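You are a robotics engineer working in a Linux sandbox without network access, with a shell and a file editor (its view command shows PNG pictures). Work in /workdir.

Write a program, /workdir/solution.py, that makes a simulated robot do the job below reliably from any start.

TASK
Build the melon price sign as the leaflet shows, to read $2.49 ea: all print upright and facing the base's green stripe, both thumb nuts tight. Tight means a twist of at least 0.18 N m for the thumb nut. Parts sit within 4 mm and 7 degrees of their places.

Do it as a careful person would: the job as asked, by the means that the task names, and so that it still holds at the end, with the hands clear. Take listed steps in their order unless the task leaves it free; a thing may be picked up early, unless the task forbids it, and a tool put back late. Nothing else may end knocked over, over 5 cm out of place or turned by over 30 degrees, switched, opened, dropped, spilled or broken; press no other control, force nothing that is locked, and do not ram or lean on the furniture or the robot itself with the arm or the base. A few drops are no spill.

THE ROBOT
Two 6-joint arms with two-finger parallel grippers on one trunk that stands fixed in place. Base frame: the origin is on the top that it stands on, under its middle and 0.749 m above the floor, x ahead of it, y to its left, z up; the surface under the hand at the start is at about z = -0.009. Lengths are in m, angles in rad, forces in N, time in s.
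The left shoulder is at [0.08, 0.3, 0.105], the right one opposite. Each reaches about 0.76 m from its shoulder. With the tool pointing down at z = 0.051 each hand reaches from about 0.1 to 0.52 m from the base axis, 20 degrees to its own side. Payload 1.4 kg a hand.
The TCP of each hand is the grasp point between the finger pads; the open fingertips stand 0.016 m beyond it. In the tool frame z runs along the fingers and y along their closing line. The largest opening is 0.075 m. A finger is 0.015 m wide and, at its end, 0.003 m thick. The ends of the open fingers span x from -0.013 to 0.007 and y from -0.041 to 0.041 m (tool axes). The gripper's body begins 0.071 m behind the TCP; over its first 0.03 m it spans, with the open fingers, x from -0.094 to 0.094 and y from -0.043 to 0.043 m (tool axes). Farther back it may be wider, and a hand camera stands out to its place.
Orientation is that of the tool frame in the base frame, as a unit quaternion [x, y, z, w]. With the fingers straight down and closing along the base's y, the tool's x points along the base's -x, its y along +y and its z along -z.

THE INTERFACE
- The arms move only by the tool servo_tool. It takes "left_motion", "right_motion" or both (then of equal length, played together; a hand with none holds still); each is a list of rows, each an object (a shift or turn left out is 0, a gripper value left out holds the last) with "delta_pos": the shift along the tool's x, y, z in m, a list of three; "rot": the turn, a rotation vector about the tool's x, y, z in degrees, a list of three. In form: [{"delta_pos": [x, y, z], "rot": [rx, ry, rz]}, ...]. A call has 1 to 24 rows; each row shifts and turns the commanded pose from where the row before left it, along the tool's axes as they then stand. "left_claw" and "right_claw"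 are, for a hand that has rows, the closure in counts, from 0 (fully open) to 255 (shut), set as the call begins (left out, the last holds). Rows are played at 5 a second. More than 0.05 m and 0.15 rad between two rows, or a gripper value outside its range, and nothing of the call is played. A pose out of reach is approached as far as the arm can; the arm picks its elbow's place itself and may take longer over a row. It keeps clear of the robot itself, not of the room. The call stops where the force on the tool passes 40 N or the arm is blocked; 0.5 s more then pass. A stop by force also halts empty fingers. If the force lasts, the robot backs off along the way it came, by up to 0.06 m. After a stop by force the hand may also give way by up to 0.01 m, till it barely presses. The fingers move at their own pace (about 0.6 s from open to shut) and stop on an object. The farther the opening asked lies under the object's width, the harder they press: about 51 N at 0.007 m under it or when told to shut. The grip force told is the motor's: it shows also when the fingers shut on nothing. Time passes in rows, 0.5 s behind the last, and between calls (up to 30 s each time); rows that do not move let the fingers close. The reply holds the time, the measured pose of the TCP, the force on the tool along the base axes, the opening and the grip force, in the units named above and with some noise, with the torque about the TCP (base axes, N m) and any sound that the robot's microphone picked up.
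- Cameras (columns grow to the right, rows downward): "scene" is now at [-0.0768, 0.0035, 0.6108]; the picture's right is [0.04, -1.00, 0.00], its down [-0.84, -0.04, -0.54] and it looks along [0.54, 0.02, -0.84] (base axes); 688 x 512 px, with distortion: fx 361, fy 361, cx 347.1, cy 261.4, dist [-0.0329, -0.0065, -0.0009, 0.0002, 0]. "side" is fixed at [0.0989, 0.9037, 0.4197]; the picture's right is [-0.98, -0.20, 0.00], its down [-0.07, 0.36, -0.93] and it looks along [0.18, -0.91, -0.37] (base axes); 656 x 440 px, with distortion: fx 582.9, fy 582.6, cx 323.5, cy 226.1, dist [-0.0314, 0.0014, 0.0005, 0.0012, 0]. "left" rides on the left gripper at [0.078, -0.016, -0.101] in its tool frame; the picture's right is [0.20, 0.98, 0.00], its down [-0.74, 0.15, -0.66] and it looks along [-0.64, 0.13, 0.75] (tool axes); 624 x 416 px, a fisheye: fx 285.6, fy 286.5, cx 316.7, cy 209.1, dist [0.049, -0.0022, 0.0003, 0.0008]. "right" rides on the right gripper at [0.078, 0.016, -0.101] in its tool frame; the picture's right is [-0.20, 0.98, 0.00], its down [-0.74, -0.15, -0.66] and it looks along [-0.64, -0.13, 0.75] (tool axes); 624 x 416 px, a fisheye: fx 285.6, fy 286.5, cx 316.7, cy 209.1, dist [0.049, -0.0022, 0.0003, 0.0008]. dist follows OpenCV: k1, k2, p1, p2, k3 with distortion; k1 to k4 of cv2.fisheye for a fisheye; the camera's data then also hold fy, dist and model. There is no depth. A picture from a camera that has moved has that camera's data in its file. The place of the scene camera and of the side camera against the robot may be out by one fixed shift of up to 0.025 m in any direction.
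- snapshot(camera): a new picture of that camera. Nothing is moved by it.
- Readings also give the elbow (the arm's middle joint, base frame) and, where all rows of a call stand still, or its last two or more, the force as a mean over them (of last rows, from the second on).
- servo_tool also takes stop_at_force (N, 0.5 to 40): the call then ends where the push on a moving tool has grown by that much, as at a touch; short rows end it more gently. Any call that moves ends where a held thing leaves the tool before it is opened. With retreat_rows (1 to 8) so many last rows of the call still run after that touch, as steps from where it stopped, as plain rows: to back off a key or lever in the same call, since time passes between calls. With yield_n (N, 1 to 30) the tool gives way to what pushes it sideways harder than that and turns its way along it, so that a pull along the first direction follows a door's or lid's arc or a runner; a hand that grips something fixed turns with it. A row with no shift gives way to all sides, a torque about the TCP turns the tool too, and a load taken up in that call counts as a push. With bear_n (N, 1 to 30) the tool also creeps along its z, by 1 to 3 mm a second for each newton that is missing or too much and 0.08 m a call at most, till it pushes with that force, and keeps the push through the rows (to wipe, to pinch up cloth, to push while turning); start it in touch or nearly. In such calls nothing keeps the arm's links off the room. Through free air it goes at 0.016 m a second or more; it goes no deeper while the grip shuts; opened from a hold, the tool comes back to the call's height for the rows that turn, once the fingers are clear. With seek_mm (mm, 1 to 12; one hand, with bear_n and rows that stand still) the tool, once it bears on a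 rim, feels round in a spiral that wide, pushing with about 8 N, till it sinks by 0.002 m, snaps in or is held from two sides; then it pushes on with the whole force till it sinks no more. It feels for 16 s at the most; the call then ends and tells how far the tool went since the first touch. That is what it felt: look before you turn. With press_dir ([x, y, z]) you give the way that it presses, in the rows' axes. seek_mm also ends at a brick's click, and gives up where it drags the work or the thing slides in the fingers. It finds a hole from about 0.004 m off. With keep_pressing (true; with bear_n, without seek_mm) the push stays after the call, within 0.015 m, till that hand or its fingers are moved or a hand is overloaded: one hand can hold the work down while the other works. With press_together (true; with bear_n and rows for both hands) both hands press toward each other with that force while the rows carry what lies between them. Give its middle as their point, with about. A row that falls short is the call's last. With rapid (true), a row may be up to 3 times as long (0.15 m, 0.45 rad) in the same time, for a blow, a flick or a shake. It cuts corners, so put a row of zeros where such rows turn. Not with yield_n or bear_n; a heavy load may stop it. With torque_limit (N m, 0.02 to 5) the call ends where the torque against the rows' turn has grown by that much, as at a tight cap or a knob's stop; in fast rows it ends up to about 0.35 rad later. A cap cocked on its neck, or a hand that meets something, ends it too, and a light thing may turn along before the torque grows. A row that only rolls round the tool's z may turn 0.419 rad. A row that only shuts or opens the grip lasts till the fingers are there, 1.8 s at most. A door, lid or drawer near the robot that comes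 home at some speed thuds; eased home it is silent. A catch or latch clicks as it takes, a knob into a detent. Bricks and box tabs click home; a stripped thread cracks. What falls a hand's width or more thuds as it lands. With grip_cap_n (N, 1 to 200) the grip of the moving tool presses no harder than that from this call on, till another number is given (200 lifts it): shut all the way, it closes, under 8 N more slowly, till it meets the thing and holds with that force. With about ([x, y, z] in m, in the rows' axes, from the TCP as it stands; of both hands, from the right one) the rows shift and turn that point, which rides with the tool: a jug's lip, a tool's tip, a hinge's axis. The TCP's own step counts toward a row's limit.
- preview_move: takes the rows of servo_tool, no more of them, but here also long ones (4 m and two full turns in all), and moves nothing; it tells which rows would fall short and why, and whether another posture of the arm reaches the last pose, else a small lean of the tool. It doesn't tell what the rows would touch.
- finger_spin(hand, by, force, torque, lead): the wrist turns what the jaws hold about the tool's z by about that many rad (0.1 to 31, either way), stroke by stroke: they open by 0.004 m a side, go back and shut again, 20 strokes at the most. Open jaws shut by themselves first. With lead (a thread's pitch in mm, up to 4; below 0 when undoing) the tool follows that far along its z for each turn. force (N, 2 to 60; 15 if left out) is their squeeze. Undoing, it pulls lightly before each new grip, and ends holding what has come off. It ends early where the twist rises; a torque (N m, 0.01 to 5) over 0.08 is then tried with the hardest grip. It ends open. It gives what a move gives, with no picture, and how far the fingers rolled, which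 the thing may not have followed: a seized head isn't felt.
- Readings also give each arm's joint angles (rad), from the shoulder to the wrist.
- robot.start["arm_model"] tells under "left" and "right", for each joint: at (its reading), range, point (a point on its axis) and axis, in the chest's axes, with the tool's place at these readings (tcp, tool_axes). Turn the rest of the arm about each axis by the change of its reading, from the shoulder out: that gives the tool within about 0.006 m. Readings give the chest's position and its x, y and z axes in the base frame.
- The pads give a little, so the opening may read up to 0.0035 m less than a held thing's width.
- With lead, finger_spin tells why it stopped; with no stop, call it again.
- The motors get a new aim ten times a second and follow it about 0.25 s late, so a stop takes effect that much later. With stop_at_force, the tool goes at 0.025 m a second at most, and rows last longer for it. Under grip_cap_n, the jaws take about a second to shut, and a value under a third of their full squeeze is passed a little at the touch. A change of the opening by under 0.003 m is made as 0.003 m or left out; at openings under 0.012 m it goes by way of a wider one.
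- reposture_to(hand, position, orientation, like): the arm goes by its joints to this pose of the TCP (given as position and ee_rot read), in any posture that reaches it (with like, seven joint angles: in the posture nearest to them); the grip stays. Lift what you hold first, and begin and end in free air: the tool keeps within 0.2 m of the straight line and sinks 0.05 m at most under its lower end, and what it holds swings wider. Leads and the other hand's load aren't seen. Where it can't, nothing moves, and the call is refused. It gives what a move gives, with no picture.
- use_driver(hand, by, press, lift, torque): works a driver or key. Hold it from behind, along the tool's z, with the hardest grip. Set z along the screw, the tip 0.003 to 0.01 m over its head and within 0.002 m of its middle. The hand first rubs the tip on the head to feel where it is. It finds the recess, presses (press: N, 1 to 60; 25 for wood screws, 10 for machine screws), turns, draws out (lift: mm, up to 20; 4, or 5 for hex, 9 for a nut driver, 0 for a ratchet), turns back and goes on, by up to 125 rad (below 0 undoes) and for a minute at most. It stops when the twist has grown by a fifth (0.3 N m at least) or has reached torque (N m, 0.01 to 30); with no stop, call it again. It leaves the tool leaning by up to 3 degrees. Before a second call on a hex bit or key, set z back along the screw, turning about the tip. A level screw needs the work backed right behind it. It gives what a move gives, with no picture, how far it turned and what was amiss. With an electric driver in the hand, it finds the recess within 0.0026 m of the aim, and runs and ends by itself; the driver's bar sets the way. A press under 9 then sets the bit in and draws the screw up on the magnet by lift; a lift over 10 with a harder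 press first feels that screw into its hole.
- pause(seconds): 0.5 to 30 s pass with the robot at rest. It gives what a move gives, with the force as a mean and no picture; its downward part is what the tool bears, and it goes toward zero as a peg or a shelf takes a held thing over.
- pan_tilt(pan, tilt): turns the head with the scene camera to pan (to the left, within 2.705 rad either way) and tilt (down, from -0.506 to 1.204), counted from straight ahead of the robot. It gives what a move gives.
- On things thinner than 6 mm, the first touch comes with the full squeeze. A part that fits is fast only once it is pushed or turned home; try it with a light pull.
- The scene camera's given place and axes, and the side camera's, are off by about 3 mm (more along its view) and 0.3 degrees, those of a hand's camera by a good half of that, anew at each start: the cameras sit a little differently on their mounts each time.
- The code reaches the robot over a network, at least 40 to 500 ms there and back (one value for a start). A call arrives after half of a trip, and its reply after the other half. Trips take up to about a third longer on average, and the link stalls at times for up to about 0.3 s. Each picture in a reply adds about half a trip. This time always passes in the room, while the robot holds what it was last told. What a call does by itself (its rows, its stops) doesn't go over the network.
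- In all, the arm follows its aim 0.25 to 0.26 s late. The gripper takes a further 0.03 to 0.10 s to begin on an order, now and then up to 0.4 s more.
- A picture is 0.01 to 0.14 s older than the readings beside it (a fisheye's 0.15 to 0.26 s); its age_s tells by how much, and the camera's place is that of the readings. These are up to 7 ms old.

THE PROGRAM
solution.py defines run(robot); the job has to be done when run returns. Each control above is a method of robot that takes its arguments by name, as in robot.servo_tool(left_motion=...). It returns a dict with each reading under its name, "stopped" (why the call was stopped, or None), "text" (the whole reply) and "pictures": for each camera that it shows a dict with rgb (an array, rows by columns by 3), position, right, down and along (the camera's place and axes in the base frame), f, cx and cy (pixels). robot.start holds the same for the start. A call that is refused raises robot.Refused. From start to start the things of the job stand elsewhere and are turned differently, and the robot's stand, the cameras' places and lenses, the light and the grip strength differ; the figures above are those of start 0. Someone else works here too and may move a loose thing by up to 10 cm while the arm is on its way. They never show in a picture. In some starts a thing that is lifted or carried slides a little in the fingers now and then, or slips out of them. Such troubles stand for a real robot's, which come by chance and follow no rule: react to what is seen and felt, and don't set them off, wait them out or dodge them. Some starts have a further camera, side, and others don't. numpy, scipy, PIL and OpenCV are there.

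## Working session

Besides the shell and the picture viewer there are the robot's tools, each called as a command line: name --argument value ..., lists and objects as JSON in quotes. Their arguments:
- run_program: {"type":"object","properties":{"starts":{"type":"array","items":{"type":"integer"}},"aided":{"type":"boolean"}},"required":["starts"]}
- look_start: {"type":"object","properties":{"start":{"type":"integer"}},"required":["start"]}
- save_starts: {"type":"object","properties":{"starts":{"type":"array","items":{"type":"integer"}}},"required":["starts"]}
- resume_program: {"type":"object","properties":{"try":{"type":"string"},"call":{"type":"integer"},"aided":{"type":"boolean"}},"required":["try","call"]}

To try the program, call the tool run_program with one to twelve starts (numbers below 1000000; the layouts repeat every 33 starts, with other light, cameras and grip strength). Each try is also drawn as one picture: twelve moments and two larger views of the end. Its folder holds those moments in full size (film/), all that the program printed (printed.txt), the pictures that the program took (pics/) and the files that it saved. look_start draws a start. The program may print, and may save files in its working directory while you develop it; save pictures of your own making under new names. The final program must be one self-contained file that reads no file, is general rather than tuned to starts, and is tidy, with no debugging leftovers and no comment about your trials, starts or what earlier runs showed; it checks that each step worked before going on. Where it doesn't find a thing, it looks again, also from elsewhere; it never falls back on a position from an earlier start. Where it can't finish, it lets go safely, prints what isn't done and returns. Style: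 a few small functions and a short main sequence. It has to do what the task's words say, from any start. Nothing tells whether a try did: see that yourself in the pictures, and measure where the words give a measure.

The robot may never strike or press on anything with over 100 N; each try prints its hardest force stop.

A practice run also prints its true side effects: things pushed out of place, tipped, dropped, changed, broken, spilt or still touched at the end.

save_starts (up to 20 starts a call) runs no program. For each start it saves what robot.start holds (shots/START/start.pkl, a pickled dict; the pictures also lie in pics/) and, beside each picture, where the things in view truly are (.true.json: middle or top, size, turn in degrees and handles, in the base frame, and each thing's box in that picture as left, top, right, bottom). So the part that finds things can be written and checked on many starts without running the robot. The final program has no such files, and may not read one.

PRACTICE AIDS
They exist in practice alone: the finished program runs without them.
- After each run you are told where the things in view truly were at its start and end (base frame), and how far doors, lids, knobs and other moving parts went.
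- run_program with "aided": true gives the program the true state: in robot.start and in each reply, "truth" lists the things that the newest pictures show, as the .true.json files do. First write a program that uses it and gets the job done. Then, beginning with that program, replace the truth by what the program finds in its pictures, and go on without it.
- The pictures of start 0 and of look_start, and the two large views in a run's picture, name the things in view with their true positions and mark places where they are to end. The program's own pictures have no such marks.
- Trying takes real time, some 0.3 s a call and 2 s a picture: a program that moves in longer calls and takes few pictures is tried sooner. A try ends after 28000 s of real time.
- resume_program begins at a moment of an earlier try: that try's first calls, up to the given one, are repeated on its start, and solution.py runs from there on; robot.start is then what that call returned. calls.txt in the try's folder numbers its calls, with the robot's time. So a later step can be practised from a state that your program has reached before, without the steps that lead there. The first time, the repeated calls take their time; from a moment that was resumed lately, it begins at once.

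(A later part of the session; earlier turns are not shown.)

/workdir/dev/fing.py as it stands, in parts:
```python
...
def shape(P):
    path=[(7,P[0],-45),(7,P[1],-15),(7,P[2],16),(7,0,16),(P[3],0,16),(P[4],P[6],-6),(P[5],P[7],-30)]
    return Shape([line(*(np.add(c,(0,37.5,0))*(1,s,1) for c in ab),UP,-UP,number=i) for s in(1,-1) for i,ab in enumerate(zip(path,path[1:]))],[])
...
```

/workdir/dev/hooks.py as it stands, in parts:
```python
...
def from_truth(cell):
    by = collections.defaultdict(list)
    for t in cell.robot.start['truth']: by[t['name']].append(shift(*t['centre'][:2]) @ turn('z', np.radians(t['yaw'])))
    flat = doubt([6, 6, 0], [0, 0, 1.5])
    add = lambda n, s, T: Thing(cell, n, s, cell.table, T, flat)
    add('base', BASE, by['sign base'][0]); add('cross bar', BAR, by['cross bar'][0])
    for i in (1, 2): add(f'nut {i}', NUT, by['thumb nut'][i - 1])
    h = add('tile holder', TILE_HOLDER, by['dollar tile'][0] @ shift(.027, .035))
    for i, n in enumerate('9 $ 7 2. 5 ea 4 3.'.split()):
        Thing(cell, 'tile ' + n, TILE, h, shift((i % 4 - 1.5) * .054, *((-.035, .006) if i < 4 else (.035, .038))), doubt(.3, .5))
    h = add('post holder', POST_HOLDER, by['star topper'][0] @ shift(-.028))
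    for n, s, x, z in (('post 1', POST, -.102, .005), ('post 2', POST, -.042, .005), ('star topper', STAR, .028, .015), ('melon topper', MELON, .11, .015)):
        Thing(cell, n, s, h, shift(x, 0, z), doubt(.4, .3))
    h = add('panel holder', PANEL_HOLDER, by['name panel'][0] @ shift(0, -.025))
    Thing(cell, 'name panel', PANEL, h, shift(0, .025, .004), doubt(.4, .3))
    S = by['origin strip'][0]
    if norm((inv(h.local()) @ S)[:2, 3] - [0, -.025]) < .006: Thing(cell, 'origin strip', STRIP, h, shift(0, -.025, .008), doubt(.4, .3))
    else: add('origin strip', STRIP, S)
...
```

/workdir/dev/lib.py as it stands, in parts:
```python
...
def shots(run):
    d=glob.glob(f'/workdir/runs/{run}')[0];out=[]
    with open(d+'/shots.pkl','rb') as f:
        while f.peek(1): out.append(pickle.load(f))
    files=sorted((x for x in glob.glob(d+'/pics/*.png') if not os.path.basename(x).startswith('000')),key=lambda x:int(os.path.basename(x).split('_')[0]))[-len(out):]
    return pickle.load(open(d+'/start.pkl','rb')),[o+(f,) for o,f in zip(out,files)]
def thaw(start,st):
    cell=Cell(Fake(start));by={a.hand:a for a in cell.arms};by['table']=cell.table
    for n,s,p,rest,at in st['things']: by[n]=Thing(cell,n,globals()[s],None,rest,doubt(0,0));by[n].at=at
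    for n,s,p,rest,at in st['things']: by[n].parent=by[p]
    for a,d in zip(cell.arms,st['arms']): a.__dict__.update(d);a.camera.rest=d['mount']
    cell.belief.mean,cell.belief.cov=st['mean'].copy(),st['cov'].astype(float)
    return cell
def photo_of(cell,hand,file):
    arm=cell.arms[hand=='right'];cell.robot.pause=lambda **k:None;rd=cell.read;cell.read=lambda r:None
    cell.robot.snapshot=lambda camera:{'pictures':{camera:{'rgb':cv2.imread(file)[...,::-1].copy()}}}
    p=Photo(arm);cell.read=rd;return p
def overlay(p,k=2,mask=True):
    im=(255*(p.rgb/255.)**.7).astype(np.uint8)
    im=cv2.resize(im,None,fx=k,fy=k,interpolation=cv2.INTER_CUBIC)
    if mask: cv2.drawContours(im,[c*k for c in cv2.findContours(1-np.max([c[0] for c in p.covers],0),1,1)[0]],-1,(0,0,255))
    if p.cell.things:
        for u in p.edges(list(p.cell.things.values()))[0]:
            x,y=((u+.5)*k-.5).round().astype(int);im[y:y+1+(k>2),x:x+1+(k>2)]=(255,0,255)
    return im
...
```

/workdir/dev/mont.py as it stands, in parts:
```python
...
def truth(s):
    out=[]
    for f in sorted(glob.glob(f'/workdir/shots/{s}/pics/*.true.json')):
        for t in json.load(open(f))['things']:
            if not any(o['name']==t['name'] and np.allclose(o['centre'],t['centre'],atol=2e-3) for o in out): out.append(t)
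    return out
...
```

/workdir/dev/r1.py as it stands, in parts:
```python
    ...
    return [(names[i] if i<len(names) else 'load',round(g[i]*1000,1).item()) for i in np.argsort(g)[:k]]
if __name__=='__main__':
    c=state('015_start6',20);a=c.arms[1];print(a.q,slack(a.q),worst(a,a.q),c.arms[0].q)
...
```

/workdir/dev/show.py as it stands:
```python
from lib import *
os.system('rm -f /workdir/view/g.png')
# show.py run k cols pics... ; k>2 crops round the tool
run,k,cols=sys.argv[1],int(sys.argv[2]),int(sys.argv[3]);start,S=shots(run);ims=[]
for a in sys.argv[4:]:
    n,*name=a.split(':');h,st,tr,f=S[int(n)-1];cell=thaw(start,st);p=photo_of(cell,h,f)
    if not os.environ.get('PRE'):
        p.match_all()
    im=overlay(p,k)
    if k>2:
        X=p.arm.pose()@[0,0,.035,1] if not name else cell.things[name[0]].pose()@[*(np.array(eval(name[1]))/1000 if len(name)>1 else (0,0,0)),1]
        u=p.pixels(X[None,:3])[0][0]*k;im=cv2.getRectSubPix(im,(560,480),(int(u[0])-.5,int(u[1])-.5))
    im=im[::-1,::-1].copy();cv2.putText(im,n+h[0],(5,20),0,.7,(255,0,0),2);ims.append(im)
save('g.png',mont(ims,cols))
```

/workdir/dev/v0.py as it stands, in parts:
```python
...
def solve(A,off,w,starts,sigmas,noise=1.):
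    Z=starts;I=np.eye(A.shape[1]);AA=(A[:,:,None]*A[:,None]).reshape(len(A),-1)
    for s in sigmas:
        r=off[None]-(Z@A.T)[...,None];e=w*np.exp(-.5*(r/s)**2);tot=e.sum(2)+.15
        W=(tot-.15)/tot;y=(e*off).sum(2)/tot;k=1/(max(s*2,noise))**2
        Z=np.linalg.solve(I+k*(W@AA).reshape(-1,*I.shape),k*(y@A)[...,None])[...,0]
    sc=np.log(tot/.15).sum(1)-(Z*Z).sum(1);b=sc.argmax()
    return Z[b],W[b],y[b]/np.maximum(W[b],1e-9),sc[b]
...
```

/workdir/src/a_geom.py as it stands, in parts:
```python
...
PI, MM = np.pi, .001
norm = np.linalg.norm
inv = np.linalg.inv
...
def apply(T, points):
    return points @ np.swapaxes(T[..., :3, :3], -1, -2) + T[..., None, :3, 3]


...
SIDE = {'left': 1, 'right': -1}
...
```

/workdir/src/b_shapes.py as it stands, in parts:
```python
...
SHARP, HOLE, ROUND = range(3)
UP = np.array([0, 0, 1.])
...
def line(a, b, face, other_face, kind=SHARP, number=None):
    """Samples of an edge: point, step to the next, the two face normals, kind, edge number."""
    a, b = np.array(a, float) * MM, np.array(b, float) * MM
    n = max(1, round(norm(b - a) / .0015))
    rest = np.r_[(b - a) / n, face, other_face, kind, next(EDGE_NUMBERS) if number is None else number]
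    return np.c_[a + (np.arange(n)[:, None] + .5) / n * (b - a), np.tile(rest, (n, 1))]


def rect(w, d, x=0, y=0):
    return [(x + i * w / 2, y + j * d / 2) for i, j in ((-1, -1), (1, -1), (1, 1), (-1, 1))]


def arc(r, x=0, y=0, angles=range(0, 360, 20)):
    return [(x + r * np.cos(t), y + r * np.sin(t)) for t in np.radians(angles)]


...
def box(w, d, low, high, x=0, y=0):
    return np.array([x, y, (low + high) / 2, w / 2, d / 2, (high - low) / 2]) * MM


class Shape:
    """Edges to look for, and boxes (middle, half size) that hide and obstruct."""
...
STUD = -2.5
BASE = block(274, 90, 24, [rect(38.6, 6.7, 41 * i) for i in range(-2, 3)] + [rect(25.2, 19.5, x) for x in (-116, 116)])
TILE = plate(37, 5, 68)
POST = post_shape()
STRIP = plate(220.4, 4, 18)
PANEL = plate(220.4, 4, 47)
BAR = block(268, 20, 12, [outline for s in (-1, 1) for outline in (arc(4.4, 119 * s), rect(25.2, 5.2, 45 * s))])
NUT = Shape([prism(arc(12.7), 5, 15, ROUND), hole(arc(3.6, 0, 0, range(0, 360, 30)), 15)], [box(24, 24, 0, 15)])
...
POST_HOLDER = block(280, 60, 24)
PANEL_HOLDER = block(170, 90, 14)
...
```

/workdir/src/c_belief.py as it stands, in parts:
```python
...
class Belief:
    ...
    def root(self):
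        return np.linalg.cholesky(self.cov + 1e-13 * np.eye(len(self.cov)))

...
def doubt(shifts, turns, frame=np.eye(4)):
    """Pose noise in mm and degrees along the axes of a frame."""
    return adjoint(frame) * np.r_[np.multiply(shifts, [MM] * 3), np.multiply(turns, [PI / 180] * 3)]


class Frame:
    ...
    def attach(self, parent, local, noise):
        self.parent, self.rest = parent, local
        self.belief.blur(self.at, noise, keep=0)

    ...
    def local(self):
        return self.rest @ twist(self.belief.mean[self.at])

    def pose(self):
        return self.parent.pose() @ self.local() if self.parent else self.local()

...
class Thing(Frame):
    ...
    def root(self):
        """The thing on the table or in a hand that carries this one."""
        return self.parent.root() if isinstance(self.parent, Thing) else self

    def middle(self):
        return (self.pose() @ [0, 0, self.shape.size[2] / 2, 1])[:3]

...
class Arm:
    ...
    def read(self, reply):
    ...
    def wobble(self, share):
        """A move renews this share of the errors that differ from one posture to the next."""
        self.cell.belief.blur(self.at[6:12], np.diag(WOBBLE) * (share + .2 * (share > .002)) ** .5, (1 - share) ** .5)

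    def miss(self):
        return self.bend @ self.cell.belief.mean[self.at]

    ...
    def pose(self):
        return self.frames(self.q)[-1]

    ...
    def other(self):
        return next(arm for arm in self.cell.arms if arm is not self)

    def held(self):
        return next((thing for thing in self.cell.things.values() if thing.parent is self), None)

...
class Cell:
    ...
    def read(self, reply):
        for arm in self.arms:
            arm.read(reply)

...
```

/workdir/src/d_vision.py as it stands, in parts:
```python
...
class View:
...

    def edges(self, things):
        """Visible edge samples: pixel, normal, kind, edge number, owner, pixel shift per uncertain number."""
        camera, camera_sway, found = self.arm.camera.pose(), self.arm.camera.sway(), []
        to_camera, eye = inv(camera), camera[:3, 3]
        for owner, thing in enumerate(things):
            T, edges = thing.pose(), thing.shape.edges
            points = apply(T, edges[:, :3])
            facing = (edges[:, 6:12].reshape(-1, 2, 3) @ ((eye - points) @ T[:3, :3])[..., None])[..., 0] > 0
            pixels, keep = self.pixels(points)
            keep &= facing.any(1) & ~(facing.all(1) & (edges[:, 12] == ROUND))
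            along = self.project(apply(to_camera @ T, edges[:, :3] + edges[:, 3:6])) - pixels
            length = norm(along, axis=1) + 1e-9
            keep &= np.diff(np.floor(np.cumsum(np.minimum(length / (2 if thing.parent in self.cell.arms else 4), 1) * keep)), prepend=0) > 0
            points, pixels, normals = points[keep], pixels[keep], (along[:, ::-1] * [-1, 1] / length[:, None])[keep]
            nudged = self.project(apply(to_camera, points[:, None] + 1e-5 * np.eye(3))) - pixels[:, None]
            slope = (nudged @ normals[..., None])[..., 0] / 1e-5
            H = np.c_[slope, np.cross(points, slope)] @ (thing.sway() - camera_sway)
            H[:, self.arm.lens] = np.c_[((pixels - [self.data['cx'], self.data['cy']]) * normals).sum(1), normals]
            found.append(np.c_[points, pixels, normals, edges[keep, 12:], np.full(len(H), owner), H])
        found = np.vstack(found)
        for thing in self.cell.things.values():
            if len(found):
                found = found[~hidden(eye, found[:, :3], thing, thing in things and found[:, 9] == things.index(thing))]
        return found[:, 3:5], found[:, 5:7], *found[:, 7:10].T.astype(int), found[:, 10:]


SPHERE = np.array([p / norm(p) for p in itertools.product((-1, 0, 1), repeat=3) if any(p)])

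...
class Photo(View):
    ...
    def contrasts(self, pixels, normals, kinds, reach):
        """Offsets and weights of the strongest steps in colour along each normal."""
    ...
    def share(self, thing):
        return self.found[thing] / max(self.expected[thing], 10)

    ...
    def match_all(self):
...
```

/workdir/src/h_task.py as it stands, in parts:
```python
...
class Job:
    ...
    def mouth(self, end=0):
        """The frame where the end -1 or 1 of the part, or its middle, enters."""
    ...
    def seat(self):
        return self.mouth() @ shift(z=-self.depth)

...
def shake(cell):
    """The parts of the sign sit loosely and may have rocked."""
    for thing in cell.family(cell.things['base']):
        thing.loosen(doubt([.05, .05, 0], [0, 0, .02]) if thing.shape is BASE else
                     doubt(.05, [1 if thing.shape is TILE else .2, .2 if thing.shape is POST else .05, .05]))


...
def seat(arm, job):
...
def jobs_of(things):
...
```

View /workdir/view/g.png

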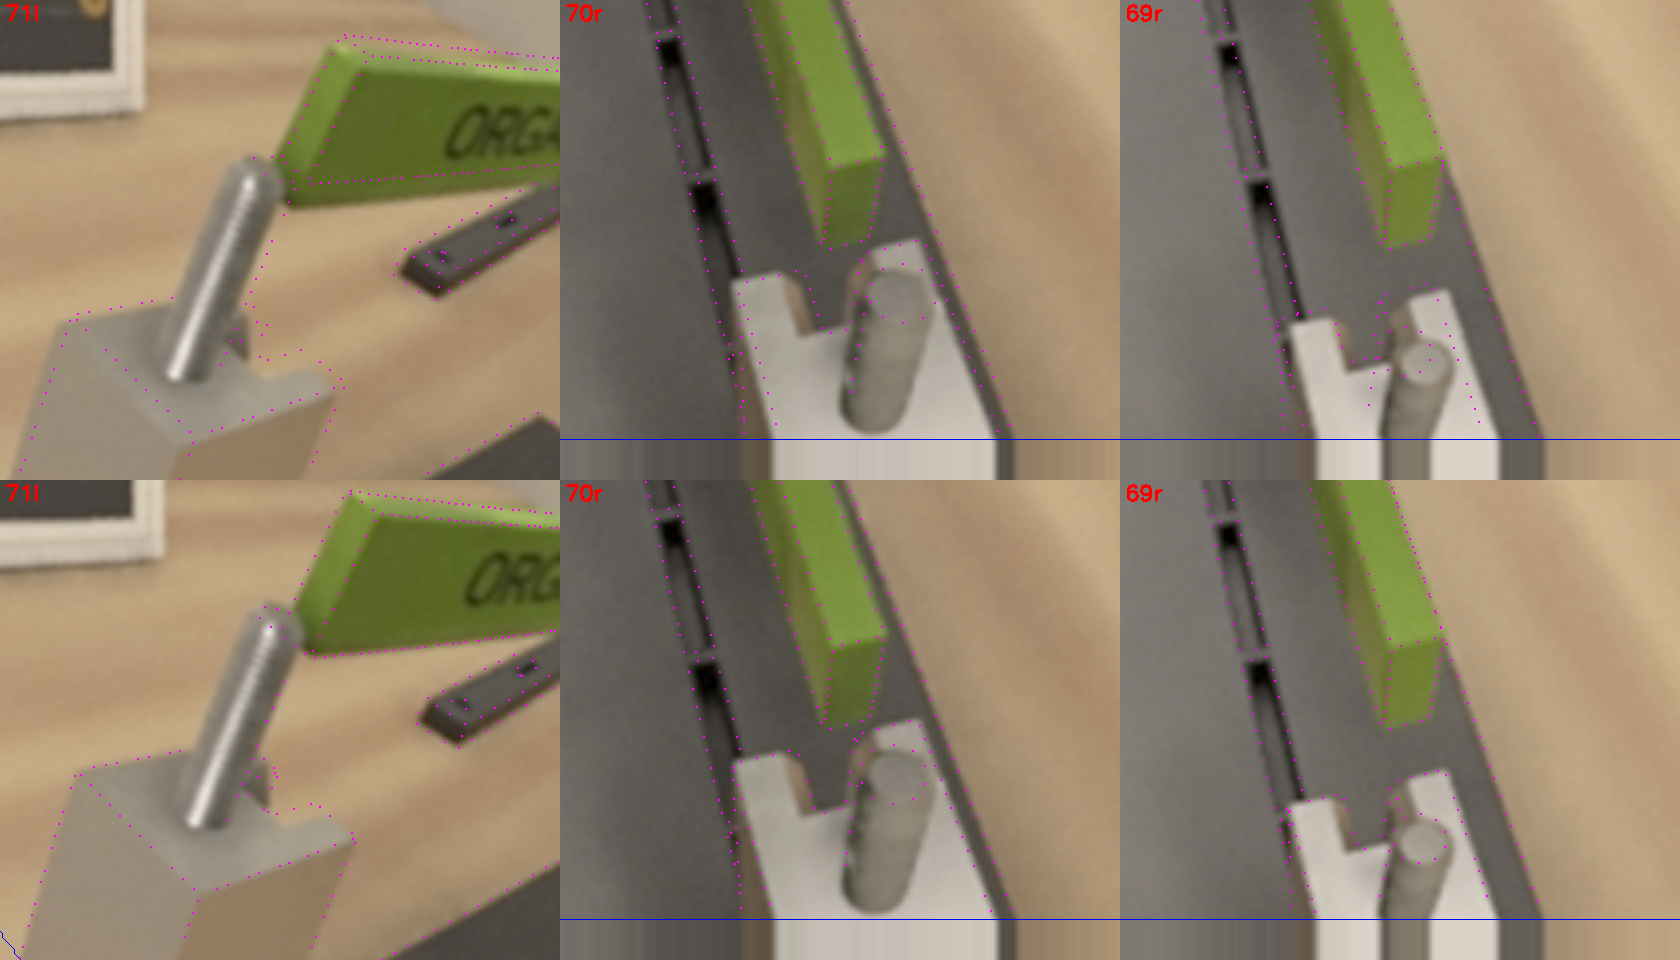

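```bash
cd /workdir/dev; cat shape.py; cd ..; ./lg 016_start8 "PLAN cross" 120 " pic "
```

```text
from v0 import *
np.set_printoptions(precision=3)
# orthophotos of toppers / nut / fingers overlay
ims=[]
for name in('star topper','melon topper','thumb nut'):
  best=[]
  for s in(6,8,20,31):
    tr,Lg=pickle.load(open(f'/workdir/runs/005_start{s}/log.pkl','rb'));C,Wd,EX=pickle.load(open(f'ba{s}.pkl','rb'))
    H=[T for n,T in Wd if n=='post holder'][0]
    for l,c in zip(Lg,C):
      p=dict(l['pic']);ex=EX[5*(l['h']=='right'):];p['cx']+=ex[0];p['cy']+=ex[1];p['f']*=1+ex[2];p['fy']*=1+ex[3]
      Ts=[H@pose([.028 if name[0]=='s' else .11,0,.015])] if 'top' in name else [pose(T[:3,3],rz(np.arctan2(*(T[:3,3]-c[:3,3])[1::-1])-np.pi/2))@pose([0,.002,0]) for n,T in Wd if n==name]
      for T in Ts:
        M=inv(c)@T;X=apply(M,np.array([0,0,.02]));d=np.linalg.norm(X);u=project(p,X)
        if not(40<u[0]<580 and 30<u[1]<(150 if 170<u[0]<470 else 330)): continue
        xx,zz=np.meshgrid(np.arange(-40,40,.2)/1000,np.arange(75,-5,-.2)/1000)
        g=project(p,apply(M,np.stack([xx,0*xx-.002,zz],-1))).astype(np.float32)
        best.append(((X@M[:3,1]/d)**(3 if 'nut' in name else 1)/d,cv2.remap(p['rgb'],g[...,0],g[...,1],cv2.INTER_CUBIC)));best.sort(key=lambda x:-x[0]);best=best[:4]
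  for _,im in best:
    im=(255*(im/255.)**.7).astype(np.uint8)
    for k in range(0,400,50): im[::4,k]=(0,0,255);im[(k+25),::4]=(0,0,255)
    ims.append(im)
save('a.png',mont(ims,4))
 575 PLAN cross bar call 440 [('right', [0.0, 0.013], -35)] 0.14
 599 GRIP 19.40
 605 PLAN cross bar call 459 [('right', [0.0, 0.012], -35)] 0.08
 615 .. [-0. 2. 17.9] [ 2.1 1.1 22.3] [1.4, 1.4, 0.7]
 627 .. [-0.1 1.2 21.2] [ 0.9 1. 10.1] [1.4, 0.2, -0.4]
 627 STEP (1,)
 632 .. [ 0.1 0.9 15.2] [ 1.1 -0.2 3.9] [2.0, 0.5, 1.1]
 632 down 1.00
 637 .. [-0.2 1.1 12.7] [ 0.8 -0. 1.5] [1.7, -0.9, 0.3]
 637 down -1.00
 642 .. [-0.8 -0.1 11.2] [ 0.5 -0. -1. ] [1.8, 0.3, 1.3]
 642 down -3.00
 647 .. [-1.2 0.3 9.6] [ 0.2 0.1 -3.2] [2.5, -1.0, 1.3]
 647 STEP (-1,)
 654 .. [0.3 1.9 3.7] [ 1.8 0.6 -9.1] [1.3, 0.2, 0.2]
 660 .. [-0.8 -0.2 2.9] [ 0.9 0.7 -9.5] [0.0, -1.1, -1.4]
 660 down 0.90
 665 .. [-0.8 -0.9 2.1] [ 0.8 0. -10.5] [1.2, 0.0, 0.8]
 665 down -1.10
 670 .. [-0.2 -1.2 -0.5] [ 1.4 -1.4 -12.7] [1.9, -1.1, 0.6]
 670 down -3.10
 676 .. [-0.5 -0.9 -3. ] [ 1.5 -0.7 -15.4] [1.3, 0.0, 2.0]
 676 down -5.10
 681 .. [ 0.3 -0.7 -4.7] [ 2.5 -0.7 -16.8] [0.3, 1.0, 0.9]
 683 push -14.75 [ 1.2 -0.6 -16.3]
 686 .. [ 0.2 -0.8 -16.3] [ 2.2 -0.9 -16.6] [-1.4, 0.0, -2.9]
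 688 push -20.47 [ 0.7 0.3 -19.4]
 692 .. [ -0.2 0.3 -19.2] [ 1.6 -0.1 -19.8] [3.0, 0.4, 0.3]
 694 push -24.47 [ 0.7 0.1 -22.7]
 697 .. [ 0. 0.3 -22.1] [ 1.6 -0.2 -23.3] [2.5, -0.7, 0.5]
 699 push -28.47 [ -0. 0.6 -23. ]
 702 .. [ -0.2 0.7 -22.7] [ 0.9 0.1 -23.1] [0.3, -1.8, 4.4]
 704 push -32.47 [ -0.1 0.6 -23. ]
 707 .. [ -0.1 0.4 -22.2] [ 0.8 -0. -23.3] [1.2, -1.8, 8.1]
 711 .. [ 0. 0.7 -22.4] [ 0.9 0.1 -23.1] [0.8, -1.8, 8.3]
 719 SITS [ 0. 1. -22.8] [ 1.4 0.2 -23.4]
 719 PLAN nut 1 call 558 [('right', [0.0, 0.013], -20)] 1.48
 743 GRIP 24.80
 748 PLAN nut 1 call 577 [('right', [0.003, 0.011], -21)] 1.42
 756 .. [ 3.4 1.1 18.8] [ 3.4 1.1 18.8] [-1.2, -3.1, -2.2]
 768 .. [-2.4 0.7 7. ] [-2.4 0.7 7.1] [1.9, 2.5, 1.4]
 773 .. [-0.8 -0.4 1.9] [-0.8 -0.4 1.9] [1.8, 2.5, 2.1]
 778 .. [-0.7 -0.3 2.2] [-0.7 -0.3 2.2] [-0.2, 0.2, -1.5]
 784 .. [-0.7 -0.2 2.2] [-0.7 -0.2 2.2] [0.9, 0.0, -2.0]
 789 .. [0.4 0.7 1.9] [0.4 0.7 1.9] [2.2, 2.7, 1.9]
 789 H 1.00 [([0.257, -0.149, 0.005], -87.0, 0), ([0.253, -0.031, 0.173], 63.0, 2)]
 794 .. [0.9 0.3 0.8] [0.9 0.3 0.8] [1.7, 1.4, 1.7]
 794 H -1.00 [([0.257, -0.149, 0.005], -87.0, 0), ([0.252, -0.031, 0.171], 63.0, 2)]
 800 .. [-0.4 0. -2.1] [-0.4 0. -2.1] [0.4, 1.7, -0.6]
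 800 H -3.00 [([0.257, -0.149, 0.005], -87.0, 0), ([0.252, -0.03, 0.169], 63.0, 2)]
 805 .. [-0.5 0. -2.1] [-0.5 0.1 -2.1] [-0.2, 1.2, 2.5]
 805 H -5.00 [([0.257, -0.149, 0.005], -87.0, 0), ([0.252, -0.03, 0.168], 63.0, 2)]
 810 .. [-1.1 -0.7 -5.3] [-1.1 -0.6 -5.3] [0.5, 2.0, 2.9]
 810 H -7.00 [([0.257, -0.149, 0.005], -87.0, 0), ([0.251, -0.03, 0.165], 63.0, 0)]
 810 range -1.21 1.04
 814 STROKE 0 None [-2.2 0.7 -5.4] [-0.3, -2.9, -2.8] [0.12, 0.01, 0.09] 24.80
 817 .. [-0.5 0.7 -5.1] [-1.8 -1.2 -5.1] [-0.9, -3.3, -3.1]
 817 [([0.257, -0.149, 0.005], -87.0, 0), ([0.252, -0.028, 0.165], -6.0, 1)]
 824 Traceback (most recent call last):
 File "solution.py", line 1460, in run
 try: (nut_test if job.part.shape is NUT else seat)(fetch(cell, job), job)
 ~~~~~~~~~~~~~~~~~~~~~~~~~~~~~~~~~~~~~~~~~~~~~^^^^^^^^^^^^^^^^^^^^^^^
 File "solution.py", line 1451, in nut_test
 watch(job); note(nuts_truth(cell))
 ~~~~~^^^^^
 File "solution.py", line 1195, in watch
 shake(arm.cell)
 ^^^^^^^^
AttributeError: 'Thing' object has no attribute 'cell'
```

```bash
cd /workdir/dev; cat > cal.py <<'E'
from lib import *
import lib,inspect,textwrap
src=open('/workdir/src/d_vision.py').read();a=src.index('    def edges(self');b=src.index('SPHERE =')
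exec(textwrap.dedent(src[a:b]).replace('def edges','def edges2').replace('return found[:, 3:5]','return found[:, :3], found[:, 3:5]'),lib.__dict__);edges2=lib.edges2
def fields(shape,P):
    x,y,z=(P*1000).T;X,Y,Z=np.eye(3);near=lambda a,b:np.abs(a-b)<.05;o=lambda m,v:np.asarray(m,float)[:,None]*v;w,d,h=shape.size*1000
    F={}
    if shape is POST:
        top=shape.boxes[1,5]*2000;st=z>top+.01;r=np.c_[x-STUD,y,0*x];r/=norm(r,axis=1)[:,None]+1e-9;g=(np.abs(y)<5)&(x>3)&~st&(z>76);w=2*np.abs(x).max(initial=12);d=shape.size[1]*1000
        F=dict(xlo=o(x<-11,X),xhi=o(x>11.3,X),d=o((np.abs(y)>8.5)*np.sign(y)/2,Y),top=o(near(z,top),Z),groove=o((g&(z<top-.01))*np.sign(y)/2,Y),mouth=o((g&near(z,top))*np.sign(y)/2,Y),floor=o(g&(x<6),X),
               studx=o(st,X),studr=o(st&(z<h-.01),r),tipr=o(near(z,h),r),studtop=o(near(z,h),Z))
    elif shape is NUT:
        r=np.c_[x,y,0*x];R=norm(r,axis=1);r/=R[:,None]
        F=dict(r=o((R>10)&(z<h+4.99)&(z>5.01),r),rtop=o((R>10)&(z>14.9),r),low=o(z<5.01,Z),hole=o(R<6,r))
    elif shape in (BASE,STRIP,PANEL,BAR,TILE,PANEL_HOLDER,POST_HOLDER):
        F=dict(w=o((np.abs(x)>w/2-2.1)*np.sign(x)/2,X),d=o((np.abs(y)>d/2-.01)*np.sign(y)/2,Y),h=o(z>h-.01,Z))
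        if shape in (STRIP,PANEL,TILE): F.update(footd=o(near(z,0)*np.sign(y)/2,Y),rise=o(near(z,3),Z))
        if shape is BAR:
            hole_=(np.abs(np.abs(x)-119)<6)&(np.abs(y)<6);r=np.c_[x-119*np.sign(x),y,0*x];r/=norm(r,axis=1)[:,None];sl=(np.abs(x)<70)&(np.abs(y)<5)
            F.update(holex=o(hole_*np.sign(x),X),holer=o(hole_,r),slotx=o(sl*np.sign(x),X),slotw=o(sl*np.sign(np.abs(x)-45)*np.sign(x)/2,X),slotd=o(sl*np.sign(y)/2,Y))
    return F
NAME={id(v):k for k,v in globals().items() if isinstance(v,Shape)}
def collect(run,step):
    start,S=shots(run);out=[]
    for h,st,tr,f in S[16::step]:
        cell=thaw(start,st);p=photo_of(cell,h,f);b=cell.belief
        def loosen():
            p.arm.camera.loosen(doubt(1.5,.3))
            for t in cell.things.values():
                if t.parent in cell.arms: t.loosen(doubt(1.5,1.))
                elif t.shape in (POST,BAR,NUT,STRIP,PANEL): t.loosen(doubt([.5,.5,.0],[.2,.2 if t.shape is POST else 0,1.5 if t.shape is POST else .2]))
        loosen();prior=b.mean.copy(),b.root();p.match_all()
        things=[t for t in cell.things.values() if p.expected[t]>15 and p.share(t)>.45]
        if not things: continue
        P,pix,nor,kinds,num,own,H=edges2(p,things);off,wt=p.contrasts(pix,nor,kinds,5.5);cols={}
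        for i,t in enumerate(things):
            m=own==i
            for k,v in fields(t.shape,apply(inv(t.pose()),P[m])).items():
                cols.setdefault(NAME[id(t.shape)]+'.'+k,np.zeros(len(H)))[m]=(H[m][:,t.at[:3]]*v).sum(1)*.001
        A=H@prior[1];u,s,vt=np.linalg.svd(A,full_matrices=False);k=(s>.3).sum();z0=vt[:k]@np.linalg.solve(prior[1],b.mean-prior[0]);A=u[:,:k]*s[:k]
        out.append([A,cols,off+(A@z0)[:,None],wt,num,z0])
    return out
if __name__=='__main__':
    from multiprocessing import Pool
    runs=[os.path.basename(r) for a in sys.argv[2:] for r in glob.glob('/workdir/runs/'+a)]
    D=sum(Pool(2).starmap(collect,[(r,int(sys.argv[1])) for r in runs]),[]);keys=sorted({k for d in D for k in d[1]});th=np.zeros(len(keys))
    for d in D: d[1]=np.stack([d[1].get(k,np.zeros(len(d[0]))) for k in keys],1)
    for width in np.geomspace(2,.7,14):
        N=np.eye(len(keys));g=np.zeros(len(keys));back=[]
        for A,B,off,wt,num,z in D:
            pull=wt*np.exp(-.5*((off-(A@z+B@th)[:,None])/width)**2);tot=pull.sum(1)+.15;tr=1-.15/tot;y=(pull*off).sum(1)/(pull.sum(1)+1e-9)
            W=tr/(.2+.06*np.bincount(num,tr)[num]);K=inv(np.eye(A.shape[1])+A.T*W@A);C=A.T*W@B;a=A.T*W@y
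            N+=B.T*W@B-C.T@K@C;g+=B.T*W@y-C.T@K@a;back.append((K,C,a))
        th=np.linalg.solve(N,g)
        for d,(K,C,a) in zip(D,back): d[5]=K@(a-C@th)
    print(len(D),', '.join('%s %.2f±%.2f'%x for x in zip(keys,th,np.sqrt(np.diag(inv(N))))))
E
time python cal.py 3 "016_*" "015_start20" "015_start0"; python show.py 016_start8 6 3 "150:post 1:(0,0,150)" "151:post 2:(0,0,150)"  "178:post 1:(0,0,165)" "179:post 1:(0,0,165)" "190:post 1:(0,0,160)" "191:post 1:(0,0,160)"; grep -c " pic " ../runs/016_start8/log.txt; grep -A3 "PLAN [nc]" ../runs/016_start8/log.txt | cut -c1-60; tail -22 ../runs/016_start8/log.txt | grep pic
```

```text
263 BAR.d 0.04±0.03, BAR.h -0.19±0.03, BAR.holer -0.23±0.02, BAR.holex 0.00±0.06, BAR.slotd 0.02±0.03, BAR.slotw 0.04±0.07, BAR.slotx 0.02±0.06, BAR.w -0.10±0.10, BASE.d -0.38±0.03, BASE.h -0.04±0.03, BASE.w 0.24±0.04, NUT.hole 0.11±0.02, NUT.low -0.37±0.03, NUT.r 0.49±0.02, NUT.rtop -0.52±0.01, PANEL.d -0.05±0.02, PANEL.footd 0.00±1.00, PANEL.h 0.18±0.07, PANEL.rise -1.20±0.09, PANEL.w 0.42±0.16, PANEL_HOLDER.d -0.24±0.06, PANEL_HOLDER.h -0.47±0.05, PANEL_HOLDER.w -0.30±0.09, POST.d 0.04±0.01, POST.floor 0.08±0.04, POST.groove -0.29±0.02, POST.mouth 3.49±0.03, POST.studr 0.46±0.01, POST.studtop 0.77±0.04, POST.studx -0.42±0.04, POST.tipr -0.40±0.01, POST.top -0.14±0.03, POST.xhi 0.09±0.04, POST.xlo 0.08±0.04, POST_HOLDER.d -0.25±0.03, POST_HOLDER.h -0.23±0.03, POST_HOLDER.w 0.01±0.05, STRIP.d 0.27±0.02, STRIP.footd 0.00±1.00, STRIP.h 0.24±0.06, STRIP.rise -1.32±0.07, STRIP.w -0.44±0.15, TILE.d -0.11±0.02, TILE.footd 0.00±1.00, TILE.h 0.04±0.03, TILE.rise -0.03±0.29, TILE.w -0.11±0.03
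194
 434 PLAN name panel call 323 [('right', [-0.045, 0.026], 25
 444   pic 102 r [-0.7  0.1 -0.4] base:60/67
 446   pic 103 r [ 0.  -0.  -0.1] base:59/65
 449   pic 104 r [-0.1 -0.1  0.8] base:63/69
--
 460 PLAN name panel call 340 [('right', [-0.044, 0.025], 24
 467   pic 106 r [ 0.2 -0.4  0.3] base:127/136 mepanel:152/1
 467    .. [ 1.1 -3.3 28.4] [ 0.1 -1.4 29.8] [-0.2, -0.3, -0
 478   pic 107 r [-0.3  0.9 -0.2] base:115/147 mepanel:149/1
--
 575 PLAN cross bar call 440 [('right', [0.0, 0.013], -35)] 
 587   pic 145 r [ 1.1 -0.2 -0.1] base:41/42
 590   pic 146 r [ 0.4 -0.2  0.3] base:39/40
 594   pic 147 r [-0.1  0.4  0.1] 
--
 605 PLAN cross bar call 459 [('right', [0.0, 0.012], -35)] 
 615   pic 149 r [ 0.1 -0.2 -0. ] rossbar:251/268 base:46/51
 615    .. [-0.   2.  17.9] [ 2.1  1.1 22.3] [1.4, 1.4, 0.7]
 625   pic 150 r [ 0.2 -0.1 -0.2] rossbar:251/268 base:41/49
--
 719 PLAN nut 1 call 558 [('right', [0.0, 0.013], -20)] 1.48
 731   pic 186 r [0.2 0.2 0.3] base:254/277 instrip:31/71
 733   pic 187 r [ 0.  -0.  -0.1] base:256/278 instrip:29/67
 736   pic 188 r [ 0.1 -0.5  0.1] base:231/290 mepanel:9/23
--
 748 PLAN nut 1 call 577 [('right', [0.003, 0.011], -21)] 1.
 756   pic 190 r [-0.2 -0.3 -0. ] base:17/26 mepanel:0/19 nu
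 756    .. [ 3.4  1.1 18.8] [ 3.4  1.1 18.8] [-1.2, -3.1, -2
 766   pic 191 r [-0.1 -0.2  0.2] base:18/27 nut1:63/84
 808   pic 207 r [ 0.1 -0.  -0. ] base:28/39 nut1:72/83
 810   pic 208 l [-0.  0.  0.] base:106/161 nut1:55/66
 815   pic 209 r [ 0.2 -0.  -0.3] base:217/261 nut1:67/83
 817   pic 210 l [0.1 0.1 0.1] base:103/161
real	0m43.472s
user	1m23.418s
sys	0m0.735s
```

View /workdir/view/g.png

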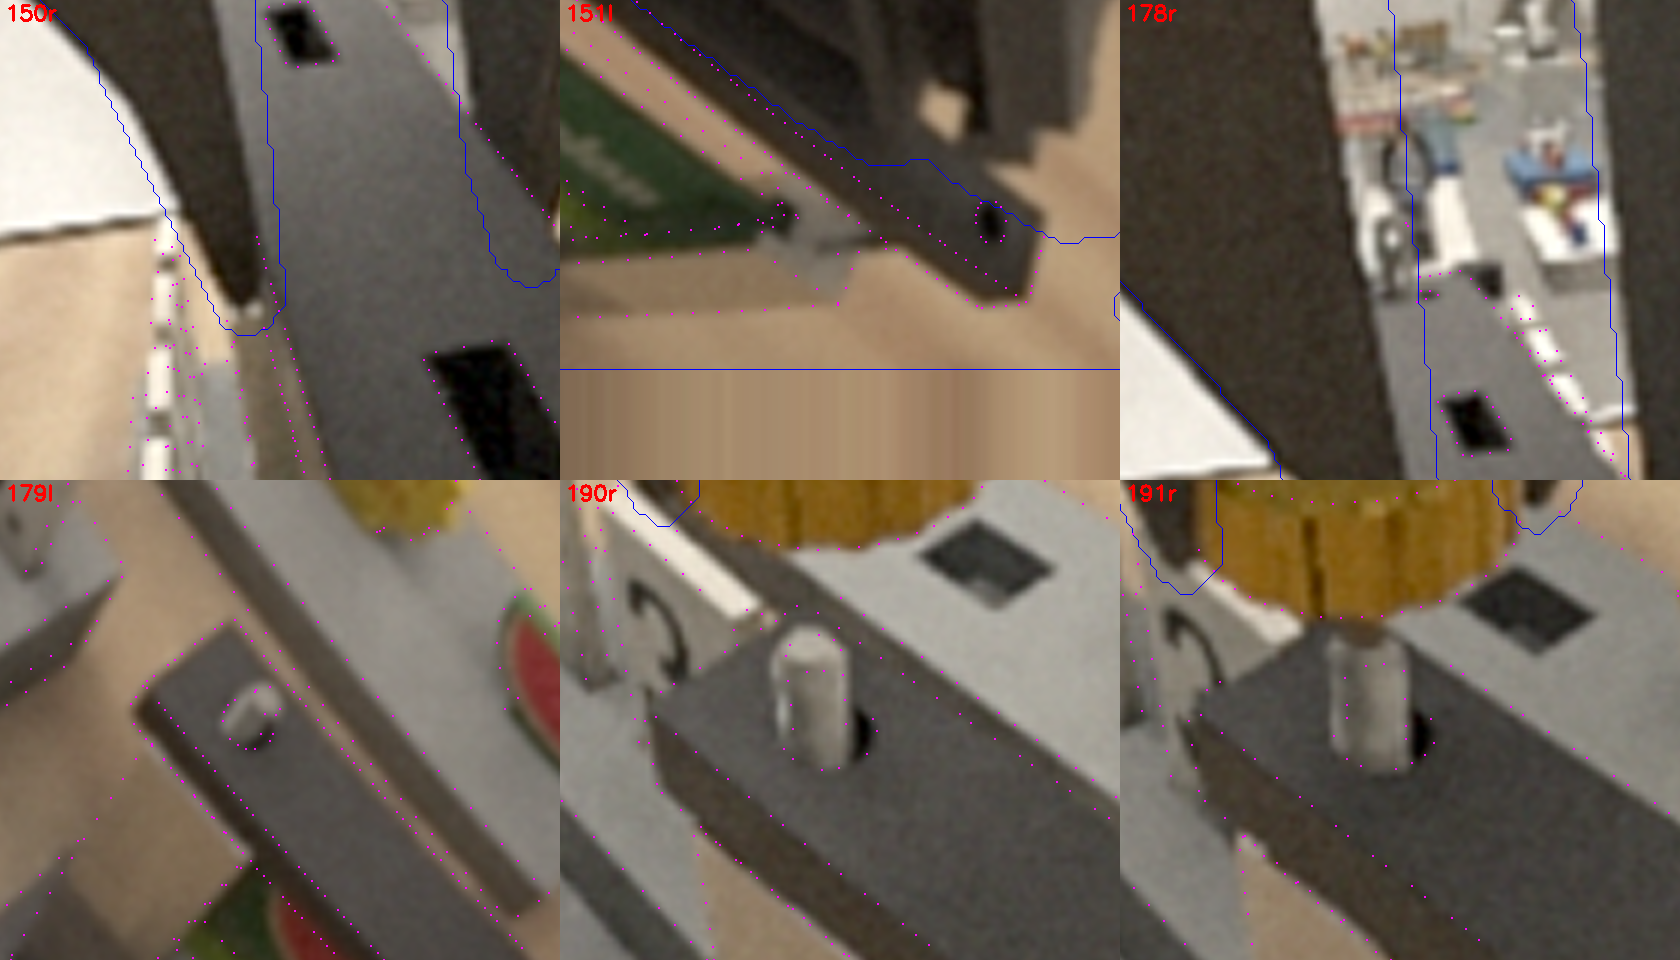

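```bash
cd /workdir && ./ed <<'E'
@@ b span
def tapered(
==
def hole(
==
def loft(rings, kind=SHARP, foot=True):
    """Edges of a solid through rings (anticlockwise outline, height) with equally many corners."""
    rings = np.array([np.c_[outline, [z] * len(outline)] for outline, z in rings], float)
    nexts = np.roll(rings, -1, 1)
    faces = np.cross(nexts[1:] - rings[:-1], rings[1:] - nexts[:-1])
    faces = np.r_[[0 * rings[0] - UP], faces / norm(faces, axis=-1)[..., None], [0 * rings[0] + UP]]
    edges = []
    for k, i in np.ndindex(rings.shape[:2]):
        if (k or foot) and faces[k, i] @ faces[k + 1, i] < .99:
            edges.append(line(rings[k, i], nexts[k, i], faces[k, i], faces[k + 1, i]))
        if k:
            edges.append(line(rings[k - 1, i], rings[k, i], faces[k, i], faces[k, i - 1], kind))
    return np.vstack(edges)


def prism(outline, low, high, kind=SHARP, foot=True):
    return loft([(outline, low), (outline, high)], kind, foot)


@@ b span
def prism(outline, low, high, kind=SHARP, foot=True):
    """Edges of an upright
==
def loft(
==
@@ b span
def plate(
==
def star_outline
==
def plate(w, d, h, lead_in):
    return Shape([loft([(rect(w - 4, d / 2), 0), (rect(w, d), lead_in), (rect(w, d), h)])], [box(w, d, 0, h)])


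def post_shape():
    def grooved(half):
        return [(-12, -9), (12, -9), (12, -half), (5, -half), (5, half), (12, half), (12, 9), (-12, 9)]

    lower = loft([(rect(19, 13), 0), (rect(24, 18), 5), (rect(24, 18), 76.5)])
    stud = [(arc(r, STUD, 0, range(0, 360, 30)), z) for r, z in ((3, 143), (3, 165.5), (2, 167))]
    return Shape([lower[lower[:, 2] < .0764], loft(stud, ROUND, foot=False),
                  loft([(grooved(2.65), 76.5), (grooved(2.65), 140), (grooved(4.6), 143)], foot=False)],
                 [box(24, 18, 0, 76.5), box(17, 18, 0, 143, -3.5), box(5.5, 5.5, 143, 167, STUD)]
                 + [box(24, d, 0, h, 0, s * (9 - d / 2)) for s in (-1, 1) for d, h in ((6.3, 140), (4.4, 143))])


@@ b sub
STUD = -2.5
==
STUD = -3
@@ b sub
plate(37, 5, 68)
==
plate(37, 5, 68, 3)
@@ b sub
plate(220.4, 4, 18)
==
plate(220.4, 4, 18, 2)
@@ b sub
plate(220.4, 4, 47)
==
plate(220.4, 4, 47, 2)
@@ b sub
arc(4.4, 119 * s)
==
arc(4.2, 119 * s)
@@ b sub
NUT = Shape([prism(arc(12.7), 5, 15, ROUND), hole(arc(3.6, 0, 0, range(0, 360, 30)), 15)], [box(24, 24, 0, 15)])
==
NUT = Shape([loft([(arc(13), 4.6), (arc(13), 14), (arc(12.2), 15)], ROUND), hole(arc(3.7, 0, 0, range(0, 360, 30)), 15)],
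            [box(24, 24, 0, 15)])
@@ h all
.166)
==
.167)
@@ h sub
.119, .023,
==
.119, .024,
@@ h sub
MM, .011,
==
MM, .012,
@@ cal.py span
        F=dict(xlo
==
    elif shape in (BASE
==
        F=dict(xlo=o(x<-11,X),xhi=o(x>11.3,X),d=o((np.abs(y)>8.5)*np.sign(y)/2,Y),top=o(near(z,top),Z),groove=o((g&(z<top-.01))*np.sign(y)/2,Y),mouth=o((g&near(z,top))*np.sign(y)/2,Y),floor=o(g&(x<6)&(z<top-.01),X),floortop=o(g&(x<6)&near(z,top),X),
               flare=o(g&near(z,140),Z),studx=o(st,X),studr=o(st&(z<h-.01),r),tipr=o(near(z,h),r),studtop=o(near(z,h),Z),shoulder=o(near(z,165.5),Z),taper=o(near(z,5),Z))
    elif shape is NUT:
        r=np.c_[x,y,0*x];R=norm(r,axis=1);r/=R[:,None]
        F=dict(r=o((R>10)&(z<14.9),r),rtop=o((R>10)&(z>14.9),r),low=o(z<4.7,Z),hole=o(R<6,r),sh=o(near(z,14),Z),top=o(z>14.9,Z))
E
cd dev; python cal.py 3 "016_*" "015_start20" "015_start0"; cat > rep.py <<'E'
"""Replays the pictures of runs through the tracker and compares held parts near their seats with the truth."""
from lib import *
import lib
TN={'tile $':'dollar','tile 2.':'two','tile 4':'four','tile 9':'nine','tile ea':'each','post 1':'grooved','post 2':'grooved','nut 1':'thumb','nut 2':'thumb','base':'sign base'}
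def true_of(t,tr):
    c=[x for x in tr or [] if x['name'].startswith(TN.get(t.name,t.name))];c.sort(key=lambda x:norm(x['centre']-t.middle()))
    return np.array(c[0]['centre']) if c and norm(c[0]['centre']-t.middle())<.05 else None
def replay(run,verbose=(),keep=()):
    start,S=shots(run);cell=thaw(start,S[16][1]);old=S[16][1];out=collections.defaultdict(list);J={j.part.name:j for j in jobs_of(cell.things)};moves=[];ims=[];base=None
    for n,(h,st,tr,f) in list(enumerate(S,1))[16:]:
        lib.note=lambda *a:moves.append((n,a[1]))
        by={a.hand:a for a in cell.arms}|cell.things|{'table':cell.table}
        for a,d in zip(cell.arms,st['arms']):
            step=norm(d['q']-a.q);a.__dict__.update(d);a.wobble(min(1,step/.5))
        for (name,_,p,rest,at),(_,_,p0,r0,_) in zip(st['things'],old['things']):
            if p!=p0 or not np.allclose(rest,r0): by[name].attach(by[p],rest,np.linalg.cholesky(st['cov'][np.ix_(at,at)]+1e-14*np.eye(6)));[shake(cell) for _ in range(9*(p not in SIDE))]
        old=st;part=by[h].held() or by[h].other().held();job=J.get(part.name) if part else None;near=job and norm(part.pose()[:3,3]-job.seat()[:3,3])<.11
        if near and part.parent is by[h]:
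            part.loosen(doubt([.1,0,.1],[.05,.3 if job.long else .1,.05],inv(part.local())));shake(cell)
        p=photo_of(cell,h,f).match_all();b=true_of(cell.things['base'],tr);base=base if b is None else b
        if n in keep: ims.append(overlay(p,3)[::-1,::-1])
        if near:
            hosts=[m[0] for m in job.marks];T=[true_of(t,tr) if t.name!='base' else base for t in [part]+hosts]
            if all(t is not None for t in T):
                e=job.mouth()[:3,:3].T@((part.middle()-(hosts[0].middle()+hosts[1].middle())/2)-(T[0]-(T[1]+T[2])/2))*1000;out[part.name].append(e)
                if n in verbose: print(n,h[0],e,'%.2f'%p.share(part),job.miss(-1)*1000,job.miss(1)*1000)
    return run,out,moves,ims
if __name__=='__main__':
    from multiprocessing import Pool
    runs=[os.path.basename(r) for a in sys.argv[1:] for r in sorted(glob.glob('/workdir/runs/'+a))];A=[]
    for run,out,moves,_ in Pool(2).map(replay,runs,1):
        print(run,'; '.join('%s %.1f %.1f %.1f'%(k[-6:],*np.sqrt(np.mean(np.square(v),0))) for k,v in out.items()),[(n,m[-5:]) for n,m in moves][:8]);A+=sum(out.values(),[])
    print('rms',np.sqrt(np.mean(np.square(A),0)),'p95',np.percentile(np.abs(A),95,0))
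E
time python rep.py "016_*"
```

```text
263 BAR.d 0.05±0.03, BAR.h -0.18±0.03, BAR.holer -0.01±0.02, BAR.holex 0.01±0.06, BAR.slotd 0.02±0.03, BAR.slotw 0.04±0.07, BAR.slotx 0.03±0.06, BAR.w -0.09±0.10, BASE.d -0.39±0.03, BASE.h -0.03±0.03, BASE.w 0.24±0.04, NUT.hole 0.05±0.02, NUT.low -1.94±0.05, NUT.r -0.64±0.01, NUT.rtop 0.08±0.01, NUT.sh 0.54±0.04, NUT.top -0.44±0.04, PANEL.d -0.04±0.02, PANEL.footd -1.26±0.92, PANEL.h 0.13±0.06, PANEL.rise 0.00±1.00, PANEL.w 0.32±0.15, PANEL_HOLDER.d -0.24±0.06, PANEL_HOLDER.h -0.44±0.04, PANEL_HOLDER.w -0.32±0.09, POST.d 0.02±0.01, POST.flare -1.25±0.04, POST.floor -0.04±0.04, POST.floortop 0.09±0.04, POST.groove -0.01±0.02, POST.mouth -0.08±0.02, POST.shoulder -0.20±0.03, POST.studr -0.10±0.01, POST.studtop -0.02±0.03, POST.studx 0.12±0.04, POST.taper -0.98±0.05, POST.tipr 0.04±0.01, POST.top 0.05±0.02, POST.xhi 0.10±0.03, POST.xlo 0.06±0.03, POST_HOLDER.d -0.25±0.03, POST_HOLDER.h -0.24±0.03, POST_HOLDER.w 0.04±0.05, STRIP.d 0.28±0.02, STRIP.footd 0.00±1.00, STRIP.h 0.40±0.04, STRIP.rise 0.00±1.00, STRIP.w -0.51±0.15, TILE.d -0.11±0.02, TILE.footd 0.00±1.00, TILE.h 0.04±0.03, TILE.rise -0.41±0.15, TILE.w -0.10±0.03
016_start1 post 1 0.4 0.8 0.4; post 2 0.5 0.8 0.4 [(41, 'older')]
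016_start10 post 1 0.6 1.1 0.7; post 2 0.4 0.8 0.9;  strip 0.6 0.6 0.6;  panel 1.0 2.4 3.9 [(29, 'ost 1'), (33, 'ost 1'), (120, 'panel'), (131, 'panel'), (133, 'panel'), (146, 'panel'), (147, 'panel'), (148, 'panel')]
016_start2 post 1 0.4 0.4 0.5; post 2 0.8 0.9 0.6;  strip 0.4 0.4 0.4;  panel 0.4 2.2 0.9 [(63, 'older')]
016_start20 post 1 0.2 0.8 1.4; post 2 0.8 0.8 0.9;  strip 0.8 0.6 0.9 [(23, 'ost 1'), (46, 'ost 2')]
016_start8 post 1 0.6 1.0 1.9; post 2 0.4 0.4 0.4;  strip 0.4 0.3 0.6;  panel 0.6 0.4 0.4; ss bar 0.4 0.3 0.8; nut 1 0.5 0.5 1.7 [(28, 'ost 1'), (60, 'nut 1')]
rms [0.59 1.07 1.29] p95 [1.12 2.3  2.35]
real	1m43.231s
user	2m37.957s
sys	0m0.434s
```

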